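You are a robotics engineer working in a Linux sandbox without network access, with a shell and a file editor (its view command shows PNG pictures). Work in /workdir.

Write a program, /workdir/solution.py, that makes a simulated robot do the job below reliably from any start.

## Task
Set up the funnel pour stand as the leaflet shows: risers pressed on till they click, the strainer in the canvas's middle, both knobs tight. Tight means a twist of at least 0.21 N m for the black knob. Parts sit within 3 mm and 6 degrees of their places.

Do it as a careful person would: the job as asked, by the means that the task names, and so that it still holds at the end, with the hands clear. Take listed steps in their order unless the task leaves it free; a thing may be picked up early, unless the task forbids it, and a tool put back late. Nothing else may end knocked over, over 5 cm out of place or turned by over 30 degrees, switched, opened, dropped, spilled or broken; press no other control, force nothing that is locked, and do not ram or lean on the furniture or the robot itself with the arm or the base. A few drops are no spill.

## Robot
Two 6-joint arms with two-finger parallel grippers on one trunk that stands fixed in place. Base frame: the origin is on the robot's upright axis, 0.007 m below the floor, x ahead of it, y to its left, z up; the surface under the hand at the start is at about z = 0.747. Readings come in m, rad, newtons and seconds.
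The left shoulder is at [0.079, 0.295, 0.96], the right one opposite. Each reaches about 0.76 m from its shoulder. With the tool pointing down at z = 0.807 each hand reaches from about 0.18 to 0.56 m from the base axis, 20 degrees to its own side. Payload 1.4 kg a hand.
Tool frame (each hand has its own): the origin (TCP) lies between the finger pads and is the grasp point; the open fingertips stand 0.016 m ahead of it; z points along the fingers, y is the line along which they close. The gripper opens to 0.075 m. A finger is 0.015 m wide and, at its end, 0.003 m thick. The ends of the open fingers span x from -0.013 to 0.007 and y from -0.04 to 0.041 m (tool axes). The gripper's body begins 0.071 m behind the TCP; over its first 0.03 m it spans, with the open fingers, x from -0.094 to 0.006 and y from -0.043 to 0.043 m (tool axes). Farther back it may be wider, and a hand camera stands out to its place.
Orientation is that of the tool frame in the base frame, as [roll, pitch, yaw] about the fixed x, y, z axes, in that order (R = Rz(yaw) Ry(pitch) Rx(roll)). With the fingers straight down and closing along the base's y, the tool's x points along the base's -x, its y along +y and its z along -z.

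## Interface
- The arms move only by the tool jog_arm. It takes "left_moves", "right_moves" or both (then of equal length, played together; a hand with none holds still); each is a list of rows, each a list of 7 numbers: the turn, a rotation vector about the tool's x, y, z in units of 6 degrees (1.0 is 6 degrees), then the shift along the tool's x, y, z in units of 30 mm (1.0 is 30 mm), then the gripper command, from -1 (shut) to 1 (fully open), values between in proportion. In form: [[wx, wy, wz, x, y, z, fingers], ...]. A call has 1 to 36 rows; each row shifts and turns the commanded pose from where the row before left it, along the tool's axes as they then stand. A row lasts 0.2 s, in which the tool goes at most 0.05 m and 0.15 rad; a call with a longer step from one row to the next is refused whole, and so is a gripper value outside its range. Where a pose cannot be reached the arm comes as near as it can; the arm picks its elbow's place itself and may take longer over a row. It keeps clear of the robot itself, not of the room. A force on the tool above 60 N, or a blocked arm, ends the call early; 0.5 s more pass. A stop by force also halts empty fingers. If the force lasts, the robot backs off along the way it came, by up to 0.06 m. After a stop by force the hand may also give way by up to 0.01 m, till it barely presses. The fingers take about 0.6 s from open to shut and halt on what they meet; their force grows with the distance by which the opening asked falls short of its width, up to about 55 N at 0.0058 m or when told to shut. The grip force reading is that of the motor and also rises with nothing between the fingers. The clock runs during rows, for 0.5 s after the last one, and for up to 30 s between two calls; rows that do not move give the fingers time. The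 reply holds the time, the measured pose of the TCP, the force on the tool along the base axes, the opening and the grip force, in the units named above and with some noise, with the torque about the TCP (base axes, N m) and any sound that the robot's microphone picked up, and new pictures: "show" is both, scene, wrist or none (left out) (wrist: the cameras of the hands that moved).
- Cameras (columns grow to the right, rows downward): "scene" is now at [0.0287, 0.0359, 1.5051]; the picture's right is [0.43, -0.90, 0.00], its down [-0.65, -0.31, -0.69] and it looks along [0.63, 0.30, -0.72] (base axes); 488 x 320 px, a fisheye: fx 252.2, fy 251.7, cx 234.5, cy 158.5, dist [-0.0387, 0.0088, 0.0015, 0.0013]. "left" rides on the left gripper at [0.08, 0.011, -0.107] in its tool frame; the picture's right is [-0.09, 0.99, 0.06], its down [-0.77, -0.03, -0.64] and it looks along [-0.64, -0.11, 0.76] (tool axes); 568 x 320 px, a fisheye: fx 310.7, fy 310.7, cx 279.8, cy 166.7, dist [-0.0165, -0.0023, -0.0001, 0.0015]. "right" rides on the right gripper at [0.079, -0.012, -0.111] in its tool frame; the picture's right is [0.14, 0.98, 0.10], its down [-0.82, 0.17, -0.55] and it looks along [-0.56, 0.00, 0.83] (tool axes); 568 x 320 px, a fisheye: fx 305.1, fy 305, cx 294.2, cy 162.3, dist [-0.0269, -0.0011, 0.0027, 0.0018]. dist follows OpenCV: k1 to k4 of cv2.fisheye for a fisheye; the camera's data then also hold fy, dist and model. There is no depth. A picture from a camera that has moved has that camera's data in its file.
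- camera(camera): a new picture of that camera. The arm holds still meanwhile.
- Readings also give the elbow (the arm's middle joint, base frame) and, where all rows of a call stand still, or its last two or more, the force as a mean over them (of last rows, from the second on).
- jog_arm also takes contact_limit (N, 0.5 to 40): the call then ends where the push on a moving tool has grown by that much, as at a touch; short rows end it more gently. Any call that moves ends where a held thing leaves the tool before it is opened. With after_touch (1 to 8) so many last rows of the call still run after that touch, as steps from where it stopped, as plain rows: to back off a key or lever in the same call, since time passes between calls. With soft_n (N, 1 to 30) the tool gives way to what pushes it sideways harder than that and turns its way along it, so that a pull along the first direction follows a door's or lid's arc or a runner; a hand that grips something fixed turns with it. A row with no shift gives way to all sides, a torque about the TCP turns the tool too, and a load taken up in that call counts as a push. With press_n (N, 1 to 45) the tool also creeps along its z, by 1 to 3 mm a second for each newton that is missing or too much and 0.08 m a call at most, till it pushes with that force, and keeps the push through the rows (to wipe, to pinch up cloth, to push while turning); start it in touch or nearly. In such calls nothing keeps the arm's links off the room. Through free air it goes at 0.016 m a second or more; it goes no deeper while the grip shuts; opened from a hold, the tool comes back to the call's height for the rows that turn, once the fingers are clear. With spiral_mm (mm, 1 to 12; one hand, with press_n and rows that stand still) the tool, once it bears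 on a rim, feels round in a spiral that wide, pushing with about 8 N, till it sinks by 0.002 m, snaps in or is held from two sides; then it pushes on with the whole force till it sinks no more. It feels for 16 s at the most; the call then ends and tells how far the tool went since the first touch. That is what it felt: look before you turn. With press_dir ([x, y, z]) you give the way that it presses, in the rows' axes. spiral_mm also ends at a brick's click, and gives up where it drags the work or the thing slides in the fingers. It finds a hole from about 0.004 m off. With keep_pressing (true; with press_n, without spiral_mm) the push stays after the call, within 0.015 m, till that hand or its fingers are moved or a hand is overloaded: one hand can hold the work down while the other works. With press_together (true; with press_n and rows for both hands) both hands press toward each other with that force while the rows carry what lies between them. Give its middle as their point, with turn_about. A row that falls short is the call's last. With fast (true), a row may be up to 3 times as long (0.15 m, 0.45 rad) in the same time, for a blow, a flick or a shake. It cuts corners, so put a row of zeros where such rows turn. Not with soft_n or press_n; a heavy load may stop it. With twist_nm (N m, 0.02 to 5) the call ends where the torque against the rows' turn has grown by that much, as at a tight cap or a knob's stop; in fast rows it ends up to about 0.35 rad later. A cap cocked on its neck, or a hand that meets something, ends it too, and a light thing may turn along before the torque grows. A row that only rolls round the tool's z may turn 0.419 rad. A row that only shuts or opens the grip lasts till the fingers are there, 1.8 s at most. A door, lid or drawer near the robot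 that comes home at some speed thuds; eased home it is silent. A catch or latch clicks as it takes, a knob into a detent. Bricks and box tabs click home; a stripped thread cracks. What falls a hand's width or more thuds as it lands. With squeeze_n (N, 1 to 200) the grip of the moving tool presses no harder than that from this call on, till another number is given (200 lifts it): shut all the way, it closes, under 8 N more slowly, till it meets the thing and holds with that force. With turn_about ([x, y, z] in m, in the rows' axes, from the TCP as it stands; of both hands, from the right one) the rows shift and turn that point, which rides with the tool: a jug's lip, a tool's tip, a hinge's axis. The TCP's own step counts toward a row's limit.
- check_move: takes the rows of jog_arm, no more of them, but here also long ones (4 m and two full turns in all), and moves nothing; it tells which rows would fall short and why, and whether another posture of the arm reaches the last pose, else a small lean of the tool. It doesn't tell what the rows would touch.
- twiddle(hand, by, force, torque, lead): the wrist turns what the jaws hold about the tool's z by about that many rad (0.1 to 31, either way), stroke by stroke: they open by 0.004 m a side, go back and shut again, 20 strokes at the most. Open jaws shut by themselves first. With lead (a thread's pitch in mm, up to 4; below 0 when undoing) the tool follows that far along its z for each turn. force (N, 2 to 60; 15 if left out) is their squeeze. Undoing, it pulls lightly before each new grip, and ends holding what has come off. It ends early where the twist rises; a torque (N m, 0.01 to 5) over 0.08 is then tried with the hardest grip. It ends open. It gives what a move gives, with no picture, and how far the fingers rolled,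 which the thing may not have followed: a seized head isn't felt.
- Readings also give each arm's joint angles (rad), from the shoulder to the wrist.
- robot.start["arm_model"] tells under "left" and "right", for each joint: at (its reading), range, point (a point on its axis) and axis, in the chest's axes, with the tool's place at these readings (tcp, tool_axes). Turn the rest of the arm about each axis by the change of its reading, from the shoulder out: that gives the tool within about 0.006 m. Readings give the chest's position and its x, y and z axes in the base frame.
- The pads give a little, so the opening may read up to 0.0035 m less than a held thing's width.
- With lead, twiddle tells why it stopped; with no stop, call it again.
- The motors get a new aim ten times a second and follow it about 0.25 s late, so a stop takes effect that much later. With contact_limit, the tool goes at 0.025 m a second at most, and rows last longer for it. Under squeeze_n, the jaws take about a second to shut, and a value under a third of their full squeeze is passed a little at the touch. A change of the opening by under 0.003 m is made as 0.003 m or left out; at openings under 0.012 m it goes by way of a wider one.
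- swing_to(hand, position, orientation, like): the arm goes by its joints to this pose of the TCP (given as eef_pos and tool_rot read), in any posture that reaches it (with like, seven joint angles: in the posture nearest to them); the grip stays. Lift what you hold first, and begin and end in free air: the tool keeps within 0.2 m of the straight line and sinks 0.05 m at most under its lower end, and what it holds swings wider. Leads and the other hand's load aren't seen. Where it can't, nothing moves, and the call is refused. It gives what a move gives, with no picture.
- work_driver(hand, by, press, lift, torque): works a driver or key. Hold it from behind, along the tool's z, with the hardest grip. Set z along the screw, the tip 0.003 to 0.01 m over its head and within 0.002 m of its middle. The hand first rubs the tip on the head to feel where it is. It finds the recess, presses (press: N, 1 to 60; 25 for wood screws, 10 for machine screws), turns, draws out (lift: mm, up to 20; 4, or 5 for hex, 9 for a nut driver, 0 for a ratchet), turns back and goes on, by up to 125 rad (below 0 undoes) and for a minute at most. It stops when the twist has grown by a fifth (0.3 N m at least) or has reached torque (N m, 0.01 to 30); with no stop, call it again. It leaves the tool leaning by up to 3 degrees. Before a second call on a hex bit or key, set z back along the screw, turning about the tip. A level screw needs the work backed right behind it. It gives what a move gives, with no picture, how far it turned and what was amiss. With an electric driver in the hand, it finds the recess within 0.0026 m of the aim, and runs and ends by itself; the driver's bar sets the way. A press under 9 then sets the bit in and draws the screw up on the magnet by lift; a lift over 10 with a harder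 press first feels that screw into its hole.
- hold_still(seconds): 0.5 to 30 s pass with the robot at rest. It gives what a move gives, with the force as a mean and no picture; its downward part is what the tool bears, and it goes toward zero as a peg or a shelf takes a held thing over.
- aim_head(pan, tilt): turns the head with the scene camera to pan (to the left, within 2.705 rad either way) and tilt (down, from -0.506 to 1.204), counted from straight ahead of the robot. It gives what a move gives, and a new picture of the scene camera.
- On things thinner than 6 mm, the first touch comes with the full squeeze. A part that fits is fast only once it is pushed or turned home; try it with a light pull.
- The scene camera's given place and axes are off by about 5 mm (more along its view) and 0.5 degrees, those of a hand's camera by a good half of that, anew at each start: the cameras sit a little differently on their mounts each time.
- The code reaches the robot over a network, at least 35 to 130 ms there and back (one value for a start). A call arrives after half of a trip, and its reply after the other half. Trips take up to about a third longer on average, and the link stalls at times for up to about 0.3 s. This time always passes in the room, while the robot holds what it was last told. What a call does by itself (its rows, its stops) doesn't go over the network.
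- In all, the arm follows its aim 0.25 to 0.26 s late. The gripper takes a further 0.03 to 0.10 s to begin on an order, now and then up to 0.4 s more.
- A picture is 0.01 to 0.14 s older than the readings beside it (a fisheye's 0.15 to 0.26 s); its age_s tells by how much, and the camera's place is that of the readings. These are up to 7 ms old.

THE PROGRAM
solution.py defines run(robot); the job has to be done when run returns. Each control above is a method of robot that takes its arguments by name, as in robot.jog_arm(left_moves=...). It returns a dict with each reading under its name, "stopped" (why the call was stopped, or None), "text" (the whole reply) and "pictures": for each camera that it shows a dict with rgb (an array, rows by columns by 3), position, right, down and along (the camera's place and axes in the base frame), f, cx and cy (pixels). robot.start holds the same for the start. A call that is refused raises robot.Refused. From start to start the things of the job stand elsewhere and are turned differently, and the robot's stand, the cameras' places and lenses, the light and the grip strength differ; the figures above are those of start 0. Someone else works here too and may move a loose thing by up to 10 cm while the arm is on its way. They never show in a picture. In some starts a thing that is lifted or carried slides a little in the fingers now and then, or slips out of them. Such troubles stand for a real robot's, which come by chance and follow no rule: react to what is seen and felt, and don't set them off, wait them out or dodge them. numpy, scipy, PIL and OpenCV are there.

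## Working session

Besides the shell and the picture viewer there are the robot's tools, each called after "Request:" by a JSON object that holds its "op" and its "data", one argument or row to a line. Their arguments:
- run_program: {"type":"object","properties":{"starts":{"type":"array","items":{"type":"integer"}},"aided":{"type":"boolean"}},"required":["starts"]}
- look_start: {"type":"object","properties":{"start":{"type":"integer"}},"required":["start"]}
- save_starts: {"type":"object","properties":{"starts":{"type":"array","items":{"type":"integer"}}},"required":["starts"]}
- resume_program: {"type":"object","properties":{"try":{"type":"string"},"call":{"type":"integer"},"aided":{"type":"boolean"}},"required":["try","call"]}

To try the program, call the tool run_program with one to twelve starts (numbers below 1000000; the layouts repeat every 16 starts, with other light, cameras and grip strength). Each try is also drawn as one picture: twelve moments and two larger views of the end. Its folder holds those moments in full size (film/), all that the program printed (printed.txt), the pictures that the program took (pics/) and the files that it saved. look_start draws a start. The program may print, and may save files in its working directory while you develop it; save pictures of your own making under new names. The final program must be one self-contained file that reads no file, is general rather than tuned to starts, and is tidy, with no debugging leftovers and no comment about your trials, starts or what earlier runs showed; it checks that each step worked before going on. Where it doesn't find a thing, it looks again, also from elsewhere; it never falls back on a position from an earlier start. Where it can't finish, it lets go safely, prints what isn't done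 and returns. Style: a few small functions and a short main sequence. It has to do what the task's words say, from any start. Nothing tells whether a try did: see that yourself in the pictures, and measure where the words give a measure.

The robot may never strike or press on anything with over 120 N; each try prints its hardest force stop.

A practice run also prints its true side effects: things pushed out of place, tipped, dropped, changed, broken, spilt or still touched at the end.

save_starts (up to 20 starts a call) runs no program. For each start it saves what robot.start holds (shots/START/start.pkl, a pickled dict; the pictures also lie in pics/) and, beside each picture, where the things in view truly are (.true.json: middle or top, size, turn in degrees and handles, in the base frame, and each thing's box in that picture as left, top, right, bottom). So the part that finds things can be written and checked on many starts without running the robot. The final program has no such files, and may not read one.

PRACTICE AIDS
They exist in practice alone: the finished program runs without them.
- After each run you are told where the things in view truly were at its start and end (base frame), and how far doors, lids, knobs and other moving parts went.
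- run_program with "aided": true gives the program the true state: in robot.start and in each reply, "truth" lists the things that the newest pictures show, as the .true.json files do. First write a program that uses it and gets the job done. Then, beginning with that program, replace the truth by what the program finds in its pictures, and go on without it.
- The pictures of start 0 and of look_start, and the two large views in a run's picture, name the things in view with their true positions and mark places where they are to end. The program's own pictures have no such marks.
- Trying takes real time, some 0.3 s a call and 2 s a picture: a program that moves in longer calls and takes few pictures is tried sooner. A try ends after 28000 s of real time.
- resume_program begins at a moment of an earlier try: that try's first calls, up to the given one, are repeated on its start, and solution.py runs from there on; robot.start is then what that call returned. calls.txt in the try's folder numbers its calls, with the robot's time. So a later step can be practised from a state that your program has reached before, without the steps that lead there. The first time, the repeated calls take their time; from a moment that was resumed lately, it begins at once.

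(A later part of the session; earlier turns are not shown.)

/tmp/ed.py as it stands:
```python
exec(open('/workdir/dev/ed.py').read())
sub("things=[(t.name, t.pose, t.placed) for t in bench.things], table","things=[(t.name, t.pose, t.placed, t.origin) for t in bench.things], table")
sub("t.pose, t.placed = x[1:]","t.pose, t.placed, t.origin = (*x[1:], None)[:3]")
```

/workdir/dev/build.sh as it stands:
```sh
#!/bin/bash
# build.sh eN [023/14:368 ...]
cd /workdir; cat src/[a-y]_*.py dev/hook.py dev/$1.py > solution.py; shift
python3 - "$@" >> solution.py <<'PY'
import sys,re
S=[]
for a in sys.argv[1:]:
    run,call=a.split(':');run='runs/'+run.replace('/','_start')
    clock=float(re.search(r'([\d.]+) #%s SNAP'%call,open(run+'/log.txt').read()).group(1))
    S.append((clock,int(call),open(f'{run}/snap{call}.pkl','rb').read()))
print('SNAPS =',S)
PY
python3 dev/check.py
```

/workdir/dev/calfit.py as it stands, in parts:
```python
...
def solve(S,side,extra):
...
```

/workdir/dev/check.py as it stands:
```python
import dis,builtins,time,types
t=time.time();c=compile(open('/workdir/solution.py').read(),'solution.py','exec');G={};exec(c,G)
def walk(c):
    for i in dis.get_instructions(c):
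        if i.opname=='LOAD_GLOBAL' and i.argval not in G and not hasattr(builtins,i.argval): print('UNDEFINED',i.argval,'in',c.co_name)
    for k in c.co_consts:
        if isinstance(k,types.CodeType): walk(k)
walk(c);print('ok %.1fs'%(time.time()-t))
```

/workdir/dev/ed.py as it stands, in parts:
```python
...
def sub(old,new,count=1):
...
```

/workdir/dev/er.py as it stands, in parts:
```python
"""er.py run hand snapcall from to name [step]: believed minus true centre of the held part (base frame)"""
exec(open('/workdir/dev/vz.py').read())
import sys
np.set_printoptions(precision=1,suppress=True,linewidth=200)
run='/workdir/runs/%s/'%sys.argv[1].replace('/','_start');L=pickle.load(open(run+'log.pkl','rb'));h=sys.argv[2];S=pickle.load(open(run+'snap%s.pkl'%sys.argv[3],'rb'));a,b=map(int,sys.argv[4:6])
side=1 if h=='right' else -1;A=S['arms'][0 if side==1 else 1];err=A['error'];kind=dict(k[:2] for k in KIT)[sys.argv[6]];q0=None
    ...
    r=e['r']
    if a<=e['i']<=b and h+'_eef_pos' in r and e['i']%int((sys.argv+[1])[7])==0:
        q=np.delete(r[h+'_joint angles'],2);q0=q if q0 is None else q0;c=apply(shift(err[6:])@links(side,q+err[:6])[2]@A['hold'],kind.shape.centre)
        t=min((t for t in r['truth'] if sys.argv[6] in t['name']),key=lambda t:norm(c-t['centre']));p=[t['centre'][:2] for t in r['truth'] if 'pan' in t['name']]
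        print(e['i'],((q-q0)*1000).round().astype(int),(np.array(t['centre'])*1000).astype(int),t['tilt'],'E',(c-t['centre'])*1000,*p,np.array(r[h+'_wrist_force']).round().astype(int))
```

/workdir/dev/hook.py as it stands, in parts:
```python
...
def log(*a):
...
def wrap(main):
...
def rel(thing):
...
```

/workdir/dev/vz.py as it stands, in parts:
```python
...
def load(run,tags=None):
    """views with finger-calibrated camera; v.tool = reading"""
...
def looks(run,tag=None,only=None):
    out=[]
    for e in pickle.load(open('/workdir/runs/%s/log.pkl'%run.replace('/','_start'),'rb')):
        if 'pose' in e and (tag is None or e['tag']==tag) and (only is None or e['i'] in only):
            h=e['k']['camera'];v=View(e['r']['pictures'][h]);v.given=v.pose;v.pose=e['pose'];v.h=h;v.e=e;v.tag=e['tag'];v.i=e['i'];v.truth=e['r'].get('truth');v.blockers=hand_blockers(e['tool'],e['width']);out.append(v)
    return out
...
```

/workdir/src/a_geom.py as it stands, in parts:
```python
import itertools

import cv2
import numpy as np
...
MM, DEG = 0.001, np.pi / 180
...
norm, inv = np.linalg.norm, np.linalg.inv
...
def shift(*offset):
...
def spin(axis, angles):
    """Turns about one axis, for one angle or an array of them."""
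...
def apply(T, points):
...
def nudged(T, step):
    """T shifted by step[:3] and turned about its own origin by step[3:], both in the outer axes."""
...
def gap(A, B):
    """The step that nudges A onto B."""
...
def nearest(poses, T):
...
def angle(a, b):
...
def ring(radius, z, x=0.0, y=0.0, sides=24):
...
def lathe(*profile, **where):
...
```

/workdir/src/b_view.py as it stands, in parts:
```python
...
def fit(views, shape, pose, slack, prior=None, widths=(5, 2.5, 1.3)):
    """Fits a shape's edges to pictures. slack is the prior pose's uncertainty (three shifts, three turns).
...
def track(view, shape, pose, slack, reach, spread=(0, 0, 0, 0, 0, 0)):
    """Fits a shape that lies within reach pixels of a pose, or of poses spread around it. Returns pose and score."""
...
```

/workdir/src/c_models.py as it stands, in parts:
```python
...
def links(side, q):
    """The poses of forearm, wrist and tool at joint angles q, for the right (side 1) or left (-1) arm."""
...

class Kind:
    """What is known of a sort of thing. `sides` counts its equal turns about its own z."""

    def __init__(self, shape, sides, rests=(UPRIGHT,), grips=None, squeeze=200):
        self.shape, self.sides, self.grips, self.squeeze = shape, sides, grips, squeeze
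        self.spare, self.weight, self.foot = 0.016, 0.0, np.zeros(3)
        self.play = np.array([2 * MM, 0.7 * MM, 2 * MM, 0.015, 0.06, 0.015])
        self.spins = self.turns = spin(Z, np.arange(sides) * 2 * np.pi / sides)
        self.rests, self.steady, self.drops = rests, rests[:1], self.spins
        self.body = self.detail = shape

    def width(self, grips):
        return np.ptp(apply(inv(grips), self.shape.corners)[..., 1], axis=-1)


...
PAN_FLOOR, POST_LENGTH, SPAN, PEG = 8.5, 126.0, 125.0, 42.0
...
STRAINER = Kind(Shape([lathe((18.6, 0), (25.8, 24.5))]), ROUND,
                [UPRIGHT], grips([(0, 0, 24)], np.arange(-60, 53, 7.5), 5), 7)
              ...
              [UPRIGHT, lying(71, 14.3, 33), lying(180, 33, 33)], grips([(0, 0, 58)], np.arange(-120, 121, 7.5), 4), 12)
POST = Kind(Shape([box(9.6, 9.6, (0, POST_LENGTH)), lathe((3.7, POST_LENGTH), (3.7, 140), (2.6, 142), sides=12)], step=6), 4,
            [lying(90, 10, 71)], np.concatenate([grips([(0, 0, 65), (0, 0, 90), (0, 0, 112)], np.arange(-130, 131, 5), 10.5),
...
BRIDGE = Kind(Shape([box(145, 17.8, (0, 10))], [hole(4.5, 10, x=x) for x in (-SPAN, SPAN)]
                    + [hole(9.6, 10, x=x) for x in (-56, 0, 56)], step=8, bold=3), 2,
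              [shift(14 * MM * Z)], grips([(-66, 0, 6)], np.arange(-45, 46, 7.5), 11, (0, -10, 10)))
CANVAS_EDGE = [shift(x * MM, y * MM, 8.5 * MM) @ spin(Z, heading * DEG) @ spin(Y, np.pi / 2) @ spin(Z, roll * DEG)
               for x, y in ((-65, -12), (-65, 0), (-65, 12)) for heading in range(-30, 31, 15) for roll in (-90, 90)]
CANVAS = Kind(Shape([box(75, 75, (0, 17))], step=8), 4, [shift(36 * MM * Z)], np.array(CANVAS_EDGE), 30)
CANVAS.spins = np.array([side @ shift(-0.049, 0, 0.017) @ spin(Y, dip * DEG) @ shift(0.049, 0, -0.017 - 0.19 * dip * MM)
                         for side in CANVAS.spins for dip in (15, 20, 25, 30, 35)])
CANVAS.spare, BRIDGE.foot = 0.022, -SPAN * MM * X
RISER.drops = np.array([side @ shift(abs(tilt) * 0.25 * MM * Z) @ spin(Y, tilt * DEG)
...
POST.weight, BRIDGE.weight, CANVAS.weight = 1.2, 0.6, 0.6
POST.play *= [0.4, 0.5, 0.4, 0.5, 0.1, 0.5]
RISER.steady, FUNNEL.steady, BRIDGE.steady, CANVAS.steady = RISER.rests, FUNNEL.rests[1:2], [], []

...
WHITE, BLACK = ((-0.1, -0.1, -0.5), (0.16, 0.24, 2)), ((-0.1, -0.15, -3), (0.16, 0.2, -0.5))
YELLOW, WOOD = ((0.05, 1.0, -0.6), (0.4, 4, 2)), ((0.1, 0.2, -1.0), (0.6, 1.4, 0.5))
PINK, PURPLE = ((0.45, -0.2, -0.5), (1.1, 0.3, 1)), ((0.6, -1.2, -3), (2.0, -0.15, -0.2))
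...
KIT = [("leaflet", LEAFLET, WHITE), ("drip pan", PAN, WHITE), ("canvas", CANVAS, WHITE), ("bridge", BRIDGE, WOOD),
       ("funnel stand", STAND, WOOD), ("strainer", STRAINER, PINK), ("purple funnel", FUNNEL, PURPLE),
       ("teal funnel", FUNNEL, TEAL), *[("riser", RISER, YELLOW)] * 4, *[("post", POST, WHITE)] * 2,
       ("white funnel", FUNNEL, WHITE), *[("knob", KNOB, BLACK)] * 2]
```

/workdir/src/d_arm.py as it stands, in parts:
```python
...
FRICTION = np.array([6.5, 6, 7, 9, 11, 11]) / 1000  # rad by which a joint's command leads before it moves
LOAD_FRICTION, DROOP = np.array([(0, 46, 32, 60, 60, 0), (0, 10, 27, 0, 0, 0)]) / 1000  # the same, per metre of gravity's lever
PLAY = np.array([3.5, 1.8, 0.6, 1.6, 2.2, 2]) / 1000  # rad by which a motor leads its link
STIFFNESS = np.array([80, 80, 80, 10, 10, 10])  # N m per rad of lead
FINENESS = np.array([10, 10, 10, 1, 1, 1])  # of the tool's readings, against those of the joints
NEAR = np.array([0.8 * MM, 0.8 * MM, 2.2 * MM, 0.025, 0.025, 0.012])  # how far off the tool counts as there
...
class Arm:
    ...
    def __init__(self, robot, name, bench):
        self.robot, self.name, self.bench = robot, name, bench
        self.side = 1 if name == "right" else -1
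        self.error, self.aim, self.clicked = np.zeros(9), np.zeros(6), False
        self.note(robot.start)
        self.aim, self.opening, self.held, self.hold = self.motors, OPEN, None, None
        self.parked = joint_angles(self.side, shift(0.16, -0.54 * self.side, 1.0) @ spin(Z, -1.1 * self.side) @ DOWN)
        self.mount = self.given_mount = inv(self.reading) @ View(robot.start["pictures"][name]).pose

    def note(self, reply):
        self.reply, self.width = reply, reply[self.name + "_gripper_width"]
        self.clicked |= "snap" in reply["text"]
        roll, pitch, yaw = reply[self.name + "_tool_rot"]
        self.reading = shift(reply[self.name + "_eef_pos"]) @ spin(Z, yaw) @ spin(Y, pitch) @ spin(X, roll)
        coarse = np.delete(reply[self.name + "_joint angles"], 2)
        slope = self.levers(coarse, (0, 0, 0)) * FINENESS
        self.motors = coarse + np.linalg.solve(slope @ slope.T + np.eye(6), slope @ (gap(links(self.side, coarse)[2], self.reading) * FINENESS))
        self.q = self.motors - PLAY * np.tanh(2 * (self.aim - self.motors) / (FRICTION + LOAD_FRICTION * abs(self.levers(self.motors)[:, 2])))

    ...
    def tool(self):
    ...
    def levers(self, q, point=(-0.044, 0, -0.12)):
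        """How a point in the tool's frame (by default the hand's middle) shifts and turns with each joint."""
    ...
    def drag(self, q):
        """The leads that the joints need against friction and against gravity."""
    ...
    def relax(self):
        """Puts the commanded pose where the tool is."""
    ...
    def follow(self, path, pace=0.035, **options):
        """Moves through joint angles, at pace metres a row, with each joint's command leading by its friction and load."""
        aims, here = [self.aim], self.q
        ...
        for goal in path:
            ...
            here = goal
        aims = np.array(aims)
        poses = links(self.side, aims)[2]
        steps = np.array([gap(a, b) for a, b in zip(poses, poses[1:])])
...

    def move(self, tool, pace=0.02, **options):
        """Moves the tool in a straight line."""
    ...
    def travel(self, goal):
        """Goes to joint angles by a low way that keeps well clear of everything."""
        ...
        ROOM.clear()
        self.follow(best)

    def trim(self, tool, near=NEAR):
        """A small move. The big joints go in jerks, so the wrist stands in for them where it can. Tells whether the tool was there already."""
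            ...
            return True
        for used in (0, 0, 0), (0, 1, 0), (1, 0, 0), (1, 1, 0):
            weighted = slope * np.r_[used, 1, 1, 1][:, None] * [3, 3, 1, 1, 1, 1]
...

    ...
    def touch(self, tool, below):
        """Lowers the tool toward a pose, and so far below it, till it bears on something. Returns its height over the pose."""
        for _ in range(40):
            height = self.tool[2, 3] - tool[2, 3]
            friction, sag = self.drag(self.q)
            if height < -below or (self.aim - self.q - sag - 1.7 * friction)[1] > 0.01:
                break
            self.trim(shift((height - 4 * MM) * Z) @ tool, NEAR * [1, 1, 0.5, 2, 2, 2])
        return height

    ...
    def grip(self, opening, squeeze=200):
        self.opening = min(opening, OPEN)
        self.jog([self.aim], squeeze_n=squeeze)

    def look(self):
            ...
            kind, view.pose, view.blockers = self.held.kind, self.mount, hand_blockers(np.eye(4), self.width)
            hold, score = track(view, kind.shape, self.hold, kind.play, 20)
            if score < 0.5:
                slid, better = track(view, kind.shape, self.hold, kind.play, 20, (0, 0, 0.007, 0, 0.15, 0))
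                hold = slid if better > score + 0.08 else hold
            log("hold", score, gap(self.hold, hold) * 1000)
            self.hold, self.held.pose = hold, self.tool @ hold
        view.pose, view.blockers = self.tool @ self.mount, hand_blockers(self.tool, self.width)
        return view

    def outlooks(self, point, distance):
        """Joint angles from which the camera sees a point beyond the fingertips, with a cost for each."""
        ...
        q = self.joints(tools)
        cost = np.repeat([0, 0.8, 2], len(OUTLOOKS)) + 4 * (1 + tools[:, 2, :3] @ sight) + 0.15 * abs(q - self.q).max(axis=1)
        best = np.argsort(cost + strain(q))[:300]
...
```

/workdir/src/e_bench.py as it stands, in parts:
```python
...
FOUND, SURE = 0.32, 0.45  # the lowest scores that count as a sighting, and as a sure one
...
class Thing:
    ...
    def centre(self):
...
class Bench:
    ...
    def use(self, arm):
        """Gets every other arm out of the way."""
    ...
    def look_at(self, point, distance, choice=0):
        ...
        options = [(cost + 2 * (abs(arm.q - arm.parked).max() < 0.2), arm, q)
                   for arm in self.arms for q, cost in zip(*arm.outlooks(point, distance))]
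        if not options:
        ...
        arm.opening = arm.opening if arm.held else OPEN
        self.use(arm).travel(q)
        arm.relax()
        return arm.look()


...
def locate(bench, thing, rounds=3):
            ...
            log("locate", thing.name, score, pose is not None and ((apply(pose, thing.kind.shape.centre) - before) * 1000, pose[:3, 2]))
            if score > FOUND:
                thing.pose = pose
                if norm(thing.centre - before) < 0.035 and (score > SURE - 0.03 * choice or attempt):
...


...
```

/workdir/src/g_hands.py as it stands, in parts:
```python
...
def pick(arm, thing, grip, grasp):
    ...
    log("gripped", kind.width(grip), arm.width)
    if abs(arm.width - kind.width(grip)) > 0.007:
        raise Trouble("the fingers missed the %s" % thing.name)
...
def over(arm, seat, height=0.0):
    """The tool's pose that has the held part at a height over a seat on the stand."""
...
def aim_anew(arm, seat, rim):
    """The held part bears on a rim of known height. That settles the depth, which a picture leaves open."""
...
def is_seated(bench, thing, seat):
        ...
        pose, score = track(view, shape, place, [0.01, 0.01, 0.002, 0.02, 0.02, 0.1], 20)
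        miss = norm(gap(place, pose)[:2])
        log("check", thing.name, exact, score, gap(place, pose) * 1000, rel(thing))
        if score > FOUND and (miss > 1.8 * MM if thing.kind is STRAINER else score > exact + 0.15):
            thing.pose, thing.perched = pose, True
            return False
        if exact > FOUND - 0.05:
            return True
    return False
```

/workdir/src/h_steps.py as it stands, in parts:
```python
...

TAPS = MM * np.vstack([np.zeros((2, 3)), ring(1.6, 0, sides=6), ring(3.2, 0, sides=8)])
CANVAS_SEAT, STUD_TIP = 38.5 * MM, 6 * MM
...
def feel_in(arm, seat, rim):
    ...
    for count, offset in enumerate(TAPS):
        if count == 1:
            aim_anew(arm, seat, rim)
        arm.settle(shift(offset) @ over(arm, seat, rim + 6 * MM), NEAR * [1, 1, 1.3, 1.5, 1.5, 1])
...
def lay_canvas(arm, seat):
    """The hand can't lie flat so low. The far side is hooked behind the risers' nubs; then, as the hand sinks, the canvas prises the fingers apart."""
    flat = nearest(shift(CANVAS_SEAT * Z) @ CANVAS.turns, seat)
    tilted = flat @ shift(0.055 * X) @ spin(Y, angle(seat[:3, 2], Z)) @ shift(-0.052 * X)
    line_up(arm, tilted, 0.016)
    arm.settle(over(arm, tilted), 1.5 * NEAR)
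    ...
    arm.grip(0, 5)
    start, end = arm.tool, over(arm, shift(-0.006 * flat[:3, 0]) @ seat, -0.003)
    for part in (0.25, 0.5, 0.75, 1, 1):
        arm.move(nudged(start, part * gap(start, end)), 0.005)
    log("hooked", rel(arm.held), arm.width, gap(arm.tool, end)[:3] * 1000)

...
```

View /tmp/m.png

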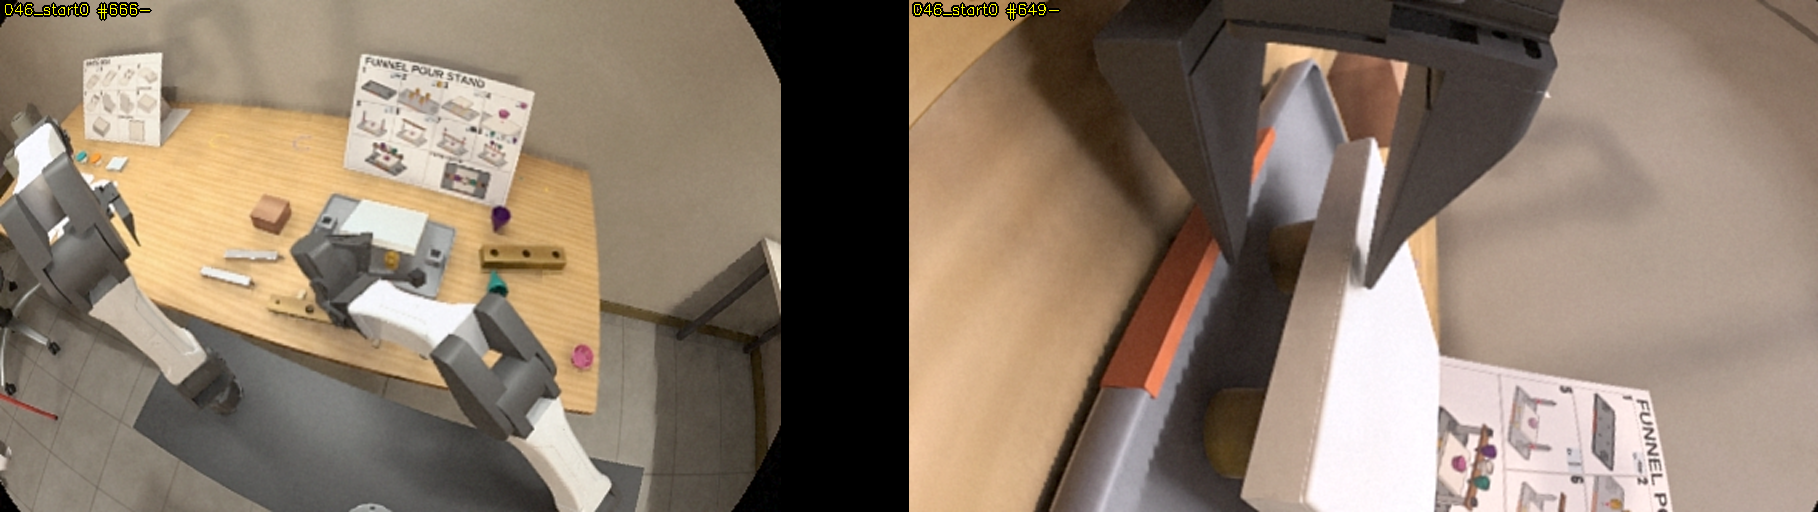

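```bash
cd /workdir && cat > dev/bl.py <<'E'
exec(open('/workdir/dev/vz.py').read())
import re,sys
np.set_printoptions(precision=2,suppress=True,linewidth=200)
def motors(r,h):
    side=1 if h=='right' else -1
    roll,pitch,yaw=r[h+'_tool_rot'];R=shift(r[h+'_eef_pos'])@spin(Z,yaw)@spin(Y,pitch)@spin(X,roll);c=np.delete(r[h+'_joint angles'],2)
    *m,s=links(side,c+1e-5*np.eye(7,6))[2];sl=np.array([gap(s,p) for p in m])/1e-5*FINENESS
    return c+np.linalg.solve(sl@sl.T+np.eye(6),sl@(gap(s,R)*FINENESS))
for run in sys.argv[1:]:
  d='/workdir/runs/%s/'%run.replace('/','_start');L=pickle.load(open(d+'log.pkl','rb'));EP={'left':[],'right':[]}
  for n,name in re.findall(r'#(\d+) SNAP holding (.*)',open(d+'log.txt').read()):
    if name in('canvas','post','bridge'):continue
    S=pickle.load(open(d+'snap%s.pkl'%n,'rb'));k=0 if S['arms'][0]['held'] else 1;h=('right','left')[k];A=S['arms'][k];kind=dict(k[:2] for k in KIT)[name];M=[];C=[]
    for e in L[int(n)+1:]:
        r=e['r']
        if h+'_eef_pos' not in r:continue
        if 'squeeze_n' in e['k'] or 'snap' in r['text'] or abs(r[h+'_wrist_force'][2])>9:break
        M.append(motors(r,h));C.append(min((t['centre'] for t in r['truth'] if name in t['name']),key=lambda c:norm(np.array(c)-r[h+'_eef_pos'])))
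    EP[h].append((np.array(M),np.array(C),A['error'],A['hold'],kind))
  for h,eps in EP.items():
    if not eps: continue
    def res(p):
        out=[]
        for M,C,err,hold,kind in eps:
            q=[M[0]]
            for m in M[1:]:q.append(np.clip(q[-1],m-abs(p),m+abs(p)))
            q=np.array(q);E=apply(links(1 if h=='right' else -1,q+err[:6])[2]@hold,kind.shape.centre[None])[:,0]-C
            E=E[2:]@spin(Z,(1 if h=='right' else -1)*q[0,0])[:3,:3];out.append(E-E.mean(0))
        return np.vstack(out)*1000
    f=least_squares(lambda p:np.r_[res(p/1000).ravel(),(p-PLAY*1000)/3],PLAY*1000,diff_step=.05,loss='soft_l1').x
    print(run,h,len(res(PLAY)),'none',res(0*PLAY).std(0),'PLAY',res(PLAY).std(0),'fit',f,res(f/1000).std(0))
E
python3 dev/bl.py 046/0 046/1 046/3 046/13
```

```text
046/0 left 74 none [0.5  0.89 0.74] PLAY [0.39 0.57 0.46] fit [2.41 2.13 0.   1.05 1.97 1.14] [0.35 0.51 0.45]
046/0 right 48 none [0.38 0.72 0.97] PLAY [0.3  0.86 0.42] fit [1.67 2.36 0.7  1.99 6.38 0.34] [0.3  0.38 0.33]
046/1 left 11 none [0.35 0.82 0.67] PLAY [0.33 0.32 0.8 ] fit [3.89 1.83 0.   1.07 3.41 1.95] [0.34 0.29 0.67]
046/1 right 16 none [0.39 0.92 0.28] PLAY [0.49 0.27 0.52] fit [3.5  2.05 1.31 0.69 1.57 2.21] [0.41 0.24 0.5 ]
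046/3 left 30 none [0.53 1.14 0.66] PLAY [0.39 0.62 0.39] fit [6.47 1.68 1.35 0.87 2.09 1.8 ] [0.36 0.29 0.37]
046/3 right 196 none [0.89 1.49 1.46] PLAY [0.85 1.33 0.8 ] fit [2.75 3.19 0.33 2.3  2.64 0.48] [0.89 1.28 0.45]
046/13 left 35 none [0.35 1.15 0.76] PLAY [0.32 0.51 0.53] fit [ 4.4   2.42 -0.05  1.89  3.    1.56] [0.27 0.46 0.49]
046/13 right 54 none [0.42 0.49 0.81] PLAY [0.38 0.42 0.37] fit [3.59 1.94 0.99 0.91 2.18 0.97] [0.34 0.41 0.35]
```

```bash
cd /workdir && cat dev/ed.py && cp -r src /tmp/src_bak2 && python3 - <<'E'
exec(open('dev/ed.py').read())
sub("import itertools\n","import itertools\nfrom contextlib import suppress\n")
sub("PLAY = np.array([3.5, 1.8, 0.6, 1.6, 2.2, 2])","PLAY = np.array([3.5, 2.1, 0.6, 1.4, 2.5, 1.5])")
sub("self.error, self.aim, self.clicked = np.zeros(9), np.zeros(6), False","self.error, self.q, self.clicked = np.zeros(9), np.zeros(6), False")
sub("self.q = self.motors - PLAY * np.tanh(2 * (self.aim - self.motors) / (FRICTION + LOAD_FRICTION * abs(self.levers(self.motors)[:, 2])))","self.q = self.q.clip(self.motors - PLAY, self.motors + PLAY)")
sub("""        aims = np.array(aims)
        poses = links(self.side, aims)[2]""","""        aims, self.q = np.array(aims), [self.q, *path][-2]
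        poses = links(self.side, aims)[2]""")
sub("""        self.follow(best)
""","""        self.follow(best)
        self.relax()
""")
sub("""        self.use(arm).travel(q)
        arm.relax()
""","""        self.use(arm).travel(q)
""")
sub("for used in (0, 0, 0), (0, 1, 0), (1, 0, 0), (1, 1, 0):","for used in (0, 0, 0), (0, 1, 0), (0, 1, 1), (1, 0, 0), (1, 1, 0):")
sub("""        for _ in range(40):
            height = self.tool[2, 3] - tool[2, 3]
            friction, sag = self.drag(self.q)
            if height < -below or (self.aim - self.q - sag - 1.7 * friction)[1] > 0.01:
                break
            self.trim(shift((height - 4 * MM) * Z) @ tool, NEAR * [1, 1, 0.5, 2, 2, 2])
        return height""","""        heights = [np.inf] * 3
        for _ in range(40):
            heights.append(self.tool[2, 3] - tool[2, 3])
            friction, sag = self.drag(self.q)
            load = (self.aim - self.q - sag - 1.7 * friction)[1]
            if heights[-1] < -below or load > (-0.002 if heights[-4] - heights[-1] < 1.5 * MM else 0.01):
                break
            self.trim(shift((heights[-1] - 4 * MM) * Z) @ tool, NEAR * [1, 1, 0.5, 2, 2, 2])
        return heights[-1]""")
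sub("""            hold, score = track(view, kind.shape, self.hold, kind.play, 20)
            if score < 0.5:
                slid, better = track(view, kind.shape, self.hold, kind.play, 20, (0, 0, 0.007, 0, 0.15, 0))
                hold = slid if better > score + 0.08 else hold
""","""            hold, score = track(view, kind.shape, self.hold, kind.play, 20)
            for swivel in kind.swivels:
                slid, other, _ = fit([view], kind.shape, swivel @ self.hold, kind.play, widths=(4, 2, 1.3))
                hold, score = (slid, other - 0.04) if other - 0.04 > score else (hold, score)
            if score < 0.5:
                slid, other = track(view, kind.shape, self.hold, kind.play, 20, (0, 0, 0.007, 0, 0.15, 0))
                hold = slid if other > score + 0.1 else hold
""")
sub("""        self.rests, self.steady, self.drops = rests, rests[:1], self.spins
""","""        self.rests, self.steady, self.drops, self.swivels = rests, rests[:1], self.spins, []
""")
sub("POST.play *= [0.4, 0.5, 0.4, 0.5, 0.1, 0.5]\n","POST.play *= [0.4, 0.5, 0.4, 0.5, 0.15, 0.5]\nPOST.swivels = BRIDGE.swivels = shift(0.01 * Z) @ spin(Y, np.arange(-12, 13, 1.5) * DEG) @ shift(-0.01 * Z)\n")
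sub("lathe((3.7, POST_LENGTH), (3.7, 140), (2.6, 142), sides=12)","lathe((3.7, POST_LENGTH), (3.6, 142), sides=12)")
sub("YELLOW, WOOD = ((0.05, 1.0, -0.6)","YELLOW, WOOD = ((0.05, 0.8, -0.6)")
# slanted looks
sub("def outlooks(self, point, distance):","def outlooks(self, point, distance, slant=0.0):")
sub("+ 4 * (1 + tools[:, 2, :3] @ sight) +","+ (2 + 16 * slant) * (np.arccos(-tools[:, 2, :3] @ sight) - slant) ** 2 +")
sub("zip(*arm.outlooks(point, distance))]","zip(*arm.outlooks(point, distance, (0.4, 0.55, 0.1)[choice]))]")
# canvas
sub("for x, y in ((-65, -12), (-65, 0), (-65, 12))","for x, y in ((-58, -10), (-58, 0), (-58, 10))")
sub("""CANVAS.spins = np.array([side @ shift(-0.049, 0, 0.017) @ spin(Y, dip * DEG) @ shift(0.049, 0, -0.017 - 0.19 * dip * MM)
                         for side in CANVAS.spins for dip in (15, 20, 25, 30, 35)])
CANVAS.spare, BRIDGE.foot = 0.022,""","""CANVAS.spins = np.array([side @ prised(0.033, dip * DEG) for side in CANVAS.spins for dip in (15, 20, 25, 30, 35)])
CANVAS.spare, BRIDGE.foot = 0.028,""")
sub("""class Kind:""",'''def prised(depth, dip):
    """The pose of a canvas in shut fingers that dip, against a level one that prises them apart. They reach depth over its edge."""
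    tip = np.array([depth - 0.075, 0, 0.017])
    return shift(tip) @ spin(Y, dip) @ shift(-tip - (depth * np.sin(dip) + 0.017 * (np.cos(dip) - 1)) / 2 * Z)


class Kind:''')
sub("""    flat = nearest(shift(CANVAS_SEAT * Z) @ CANVAS.turns, seat)
    tilted = flat @ shift(0.055 * X) @ spin(Y, angle(seat[:3, 2], Z)) @ shift(-0.052 * X)
""","""    flat, dip = nearest(shift(CANVAS_SEAT * Z) @ CANVAS.turns, seat), angle(seat[:3, 2], Z)
    tilted = flat @ shift(0.055 * X) @ spin(Y, dip) @ shift(-0.052 * X)
""")
sub("""    start, end = arm.tool, over(arm, shift(-0.006 * flat[:3, 0]) @ seat, -0.003)
    for part in (0.25, 0.5, 0.75, 1, 1):
        arm.move(nudged(start, part * gap(start, end)), 0.005)
    log("hooked", rel(arm.held), arm.width, gap(arm.tool, end)[:3] * 1000)""","""    depth = 0.075 + apply(inv(arm.hold), 0.016 * Z)[0]
    start, end = arm.tool, over(arm, flat @ shift(-0.004 * X) @ prised(depth, dip), -0.003)
    for part in (0.25, 0.5, 0.75, 1, 1):
        with suppress(Trouble):  # the swivel may be reported as a loss
            arm.move(nudged(start, part * gap(start, end)), 0.005)
    log("hooked", depth, rel(arm.held), arm.width, gap(arm.tool, end)[:3] * 1000)""")
sub("    if abs(arm.width - kind.width(grip)) > 0.007:","    if not -0.007 < arm.width - kind.width(grip) < kind.spare - 0.009:")
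# seat check
sub("""        miss = norm(gap(place, pose)[:2])
        log("check", thing.name, exact, score, gap(place, pose) * 1000, rel(thing))
        if score > FOUND and (miss > 1.8 * MM if thing.kind is STRAINER else score > exact + 0.15):""","""        worst = norm(apply(pose, shape.corners) - apply(place, shape.corners), axis=1).max()
        log("check", thing.name, exact, score, worst * 1000, gap(place, pose) * 1000, rel(thing))
        if score > FOUND and (norm(gap(place, pose)[:2]) > 1.8 * MM if thing.kind is STRAINER else worst > 6 * MM and score > exact + 0.1):""")
sub("        if exact > FOUND - 0.05:\n","        if score > FOUND:\n")
sub("""        if count == 1:
            aim_anew(arm, seat, rim)""","""        if count:
            aim_anew(arm, seat, rim)""")
sub("TAPS = MM * np.vstack([np.zeros((2, 3)), ring(1.6, 0, sides=6), ring(3.2, 0, sides=8)])","TAPS = MM * np.vstack([np.zeros((2, 3)), ring(1.7, 0, sides=6)[[0, 3, 5, 2, 4, 1]], ring(3.2, 0, sides=8)[np.arange(8) * 3 % 8]])")
E
cat > dev/late.py <<'E'
STEPS = STEPS[3:]
run = wrap(run)
E
dev/build.sh late
```

```text
import glob
def sub(old,new,count=1):
    hits=[f for f in glob.glob('/workdir/src/*.py')+['/workdir/dev/hook.py'] if old in open(f).read()]
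    assert len(hits)==1 and open(hits[0]).read().count(old)==count,(old,hits)
    s=open(hits[0]).read();open(hits[0],'w').write(s.replace(old,new))
def redef(head,new):
    """replaces the def/class starting with `head`"""
    hits=[f for f in glob.glob('/workdir/src/*.py')+['/workdir/dev/hook.py'] if '\n'+head in open(f).read()];assert len(hits)==1,(head,hits)
    L=open(hits[0]).read().split('\n');i=[k for k,l in enumerate(L) if l.startswith(head)];assert len(i)==1,(head,i);i=i[0]
    ind=len(head)-len(head.lstrip());j=i+1
    while j<len(L) and (not L[j].strip() or len(L[j])-len(L[j].lstrip())>ind): j+=1
    while not L[j-1].strip(): j-=1
    L[i:j]=new.strip('\n').split('\n') if new else [];open(hits[0],'w').write('\n'.join(L))
ok 0.8s
```

```bash
cd /workdir && cat dev/par.sh dev/sim1.py; time ONLY=canvas dev/par.sh sim1 $(seq 0 15) 2>&1 | cut -c1-150
```

```text
#!/bin/bash
cd /workdir; export OMP_NUM_THREADS=1; f=$1; shift; echo $@ | xargs -n $(( ($# + 1) / 2 )) -P 2 python3 dev/$f.py 2>&1
exec(open('/workdir/dev/sim.py').read().replace("        for k in range(6):","        for k in range(6*(name==os.environ['ONLY'])):").replace("o+=' '+name[:2]+':'","o+=' '*(name==os.environ['ONLY'])"))
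8: R26/60 0s
0: L30/61 0s
9: L25/60 0s
1: R26/56 0s
10: R25/65 0s
2: L27/64 0s
11: L27/56 0s
3: R26/55 0s
12: L26/61 0s
4: L23/65 0s
13: R26/56 0s
5: L25/60 0s
14: R28/65 0s
6: L28/60 0s
7: L25/60 0s
15: R26/60 0s
real	0m3.288s
user	0m5.834s
sys	0m0.591s
```

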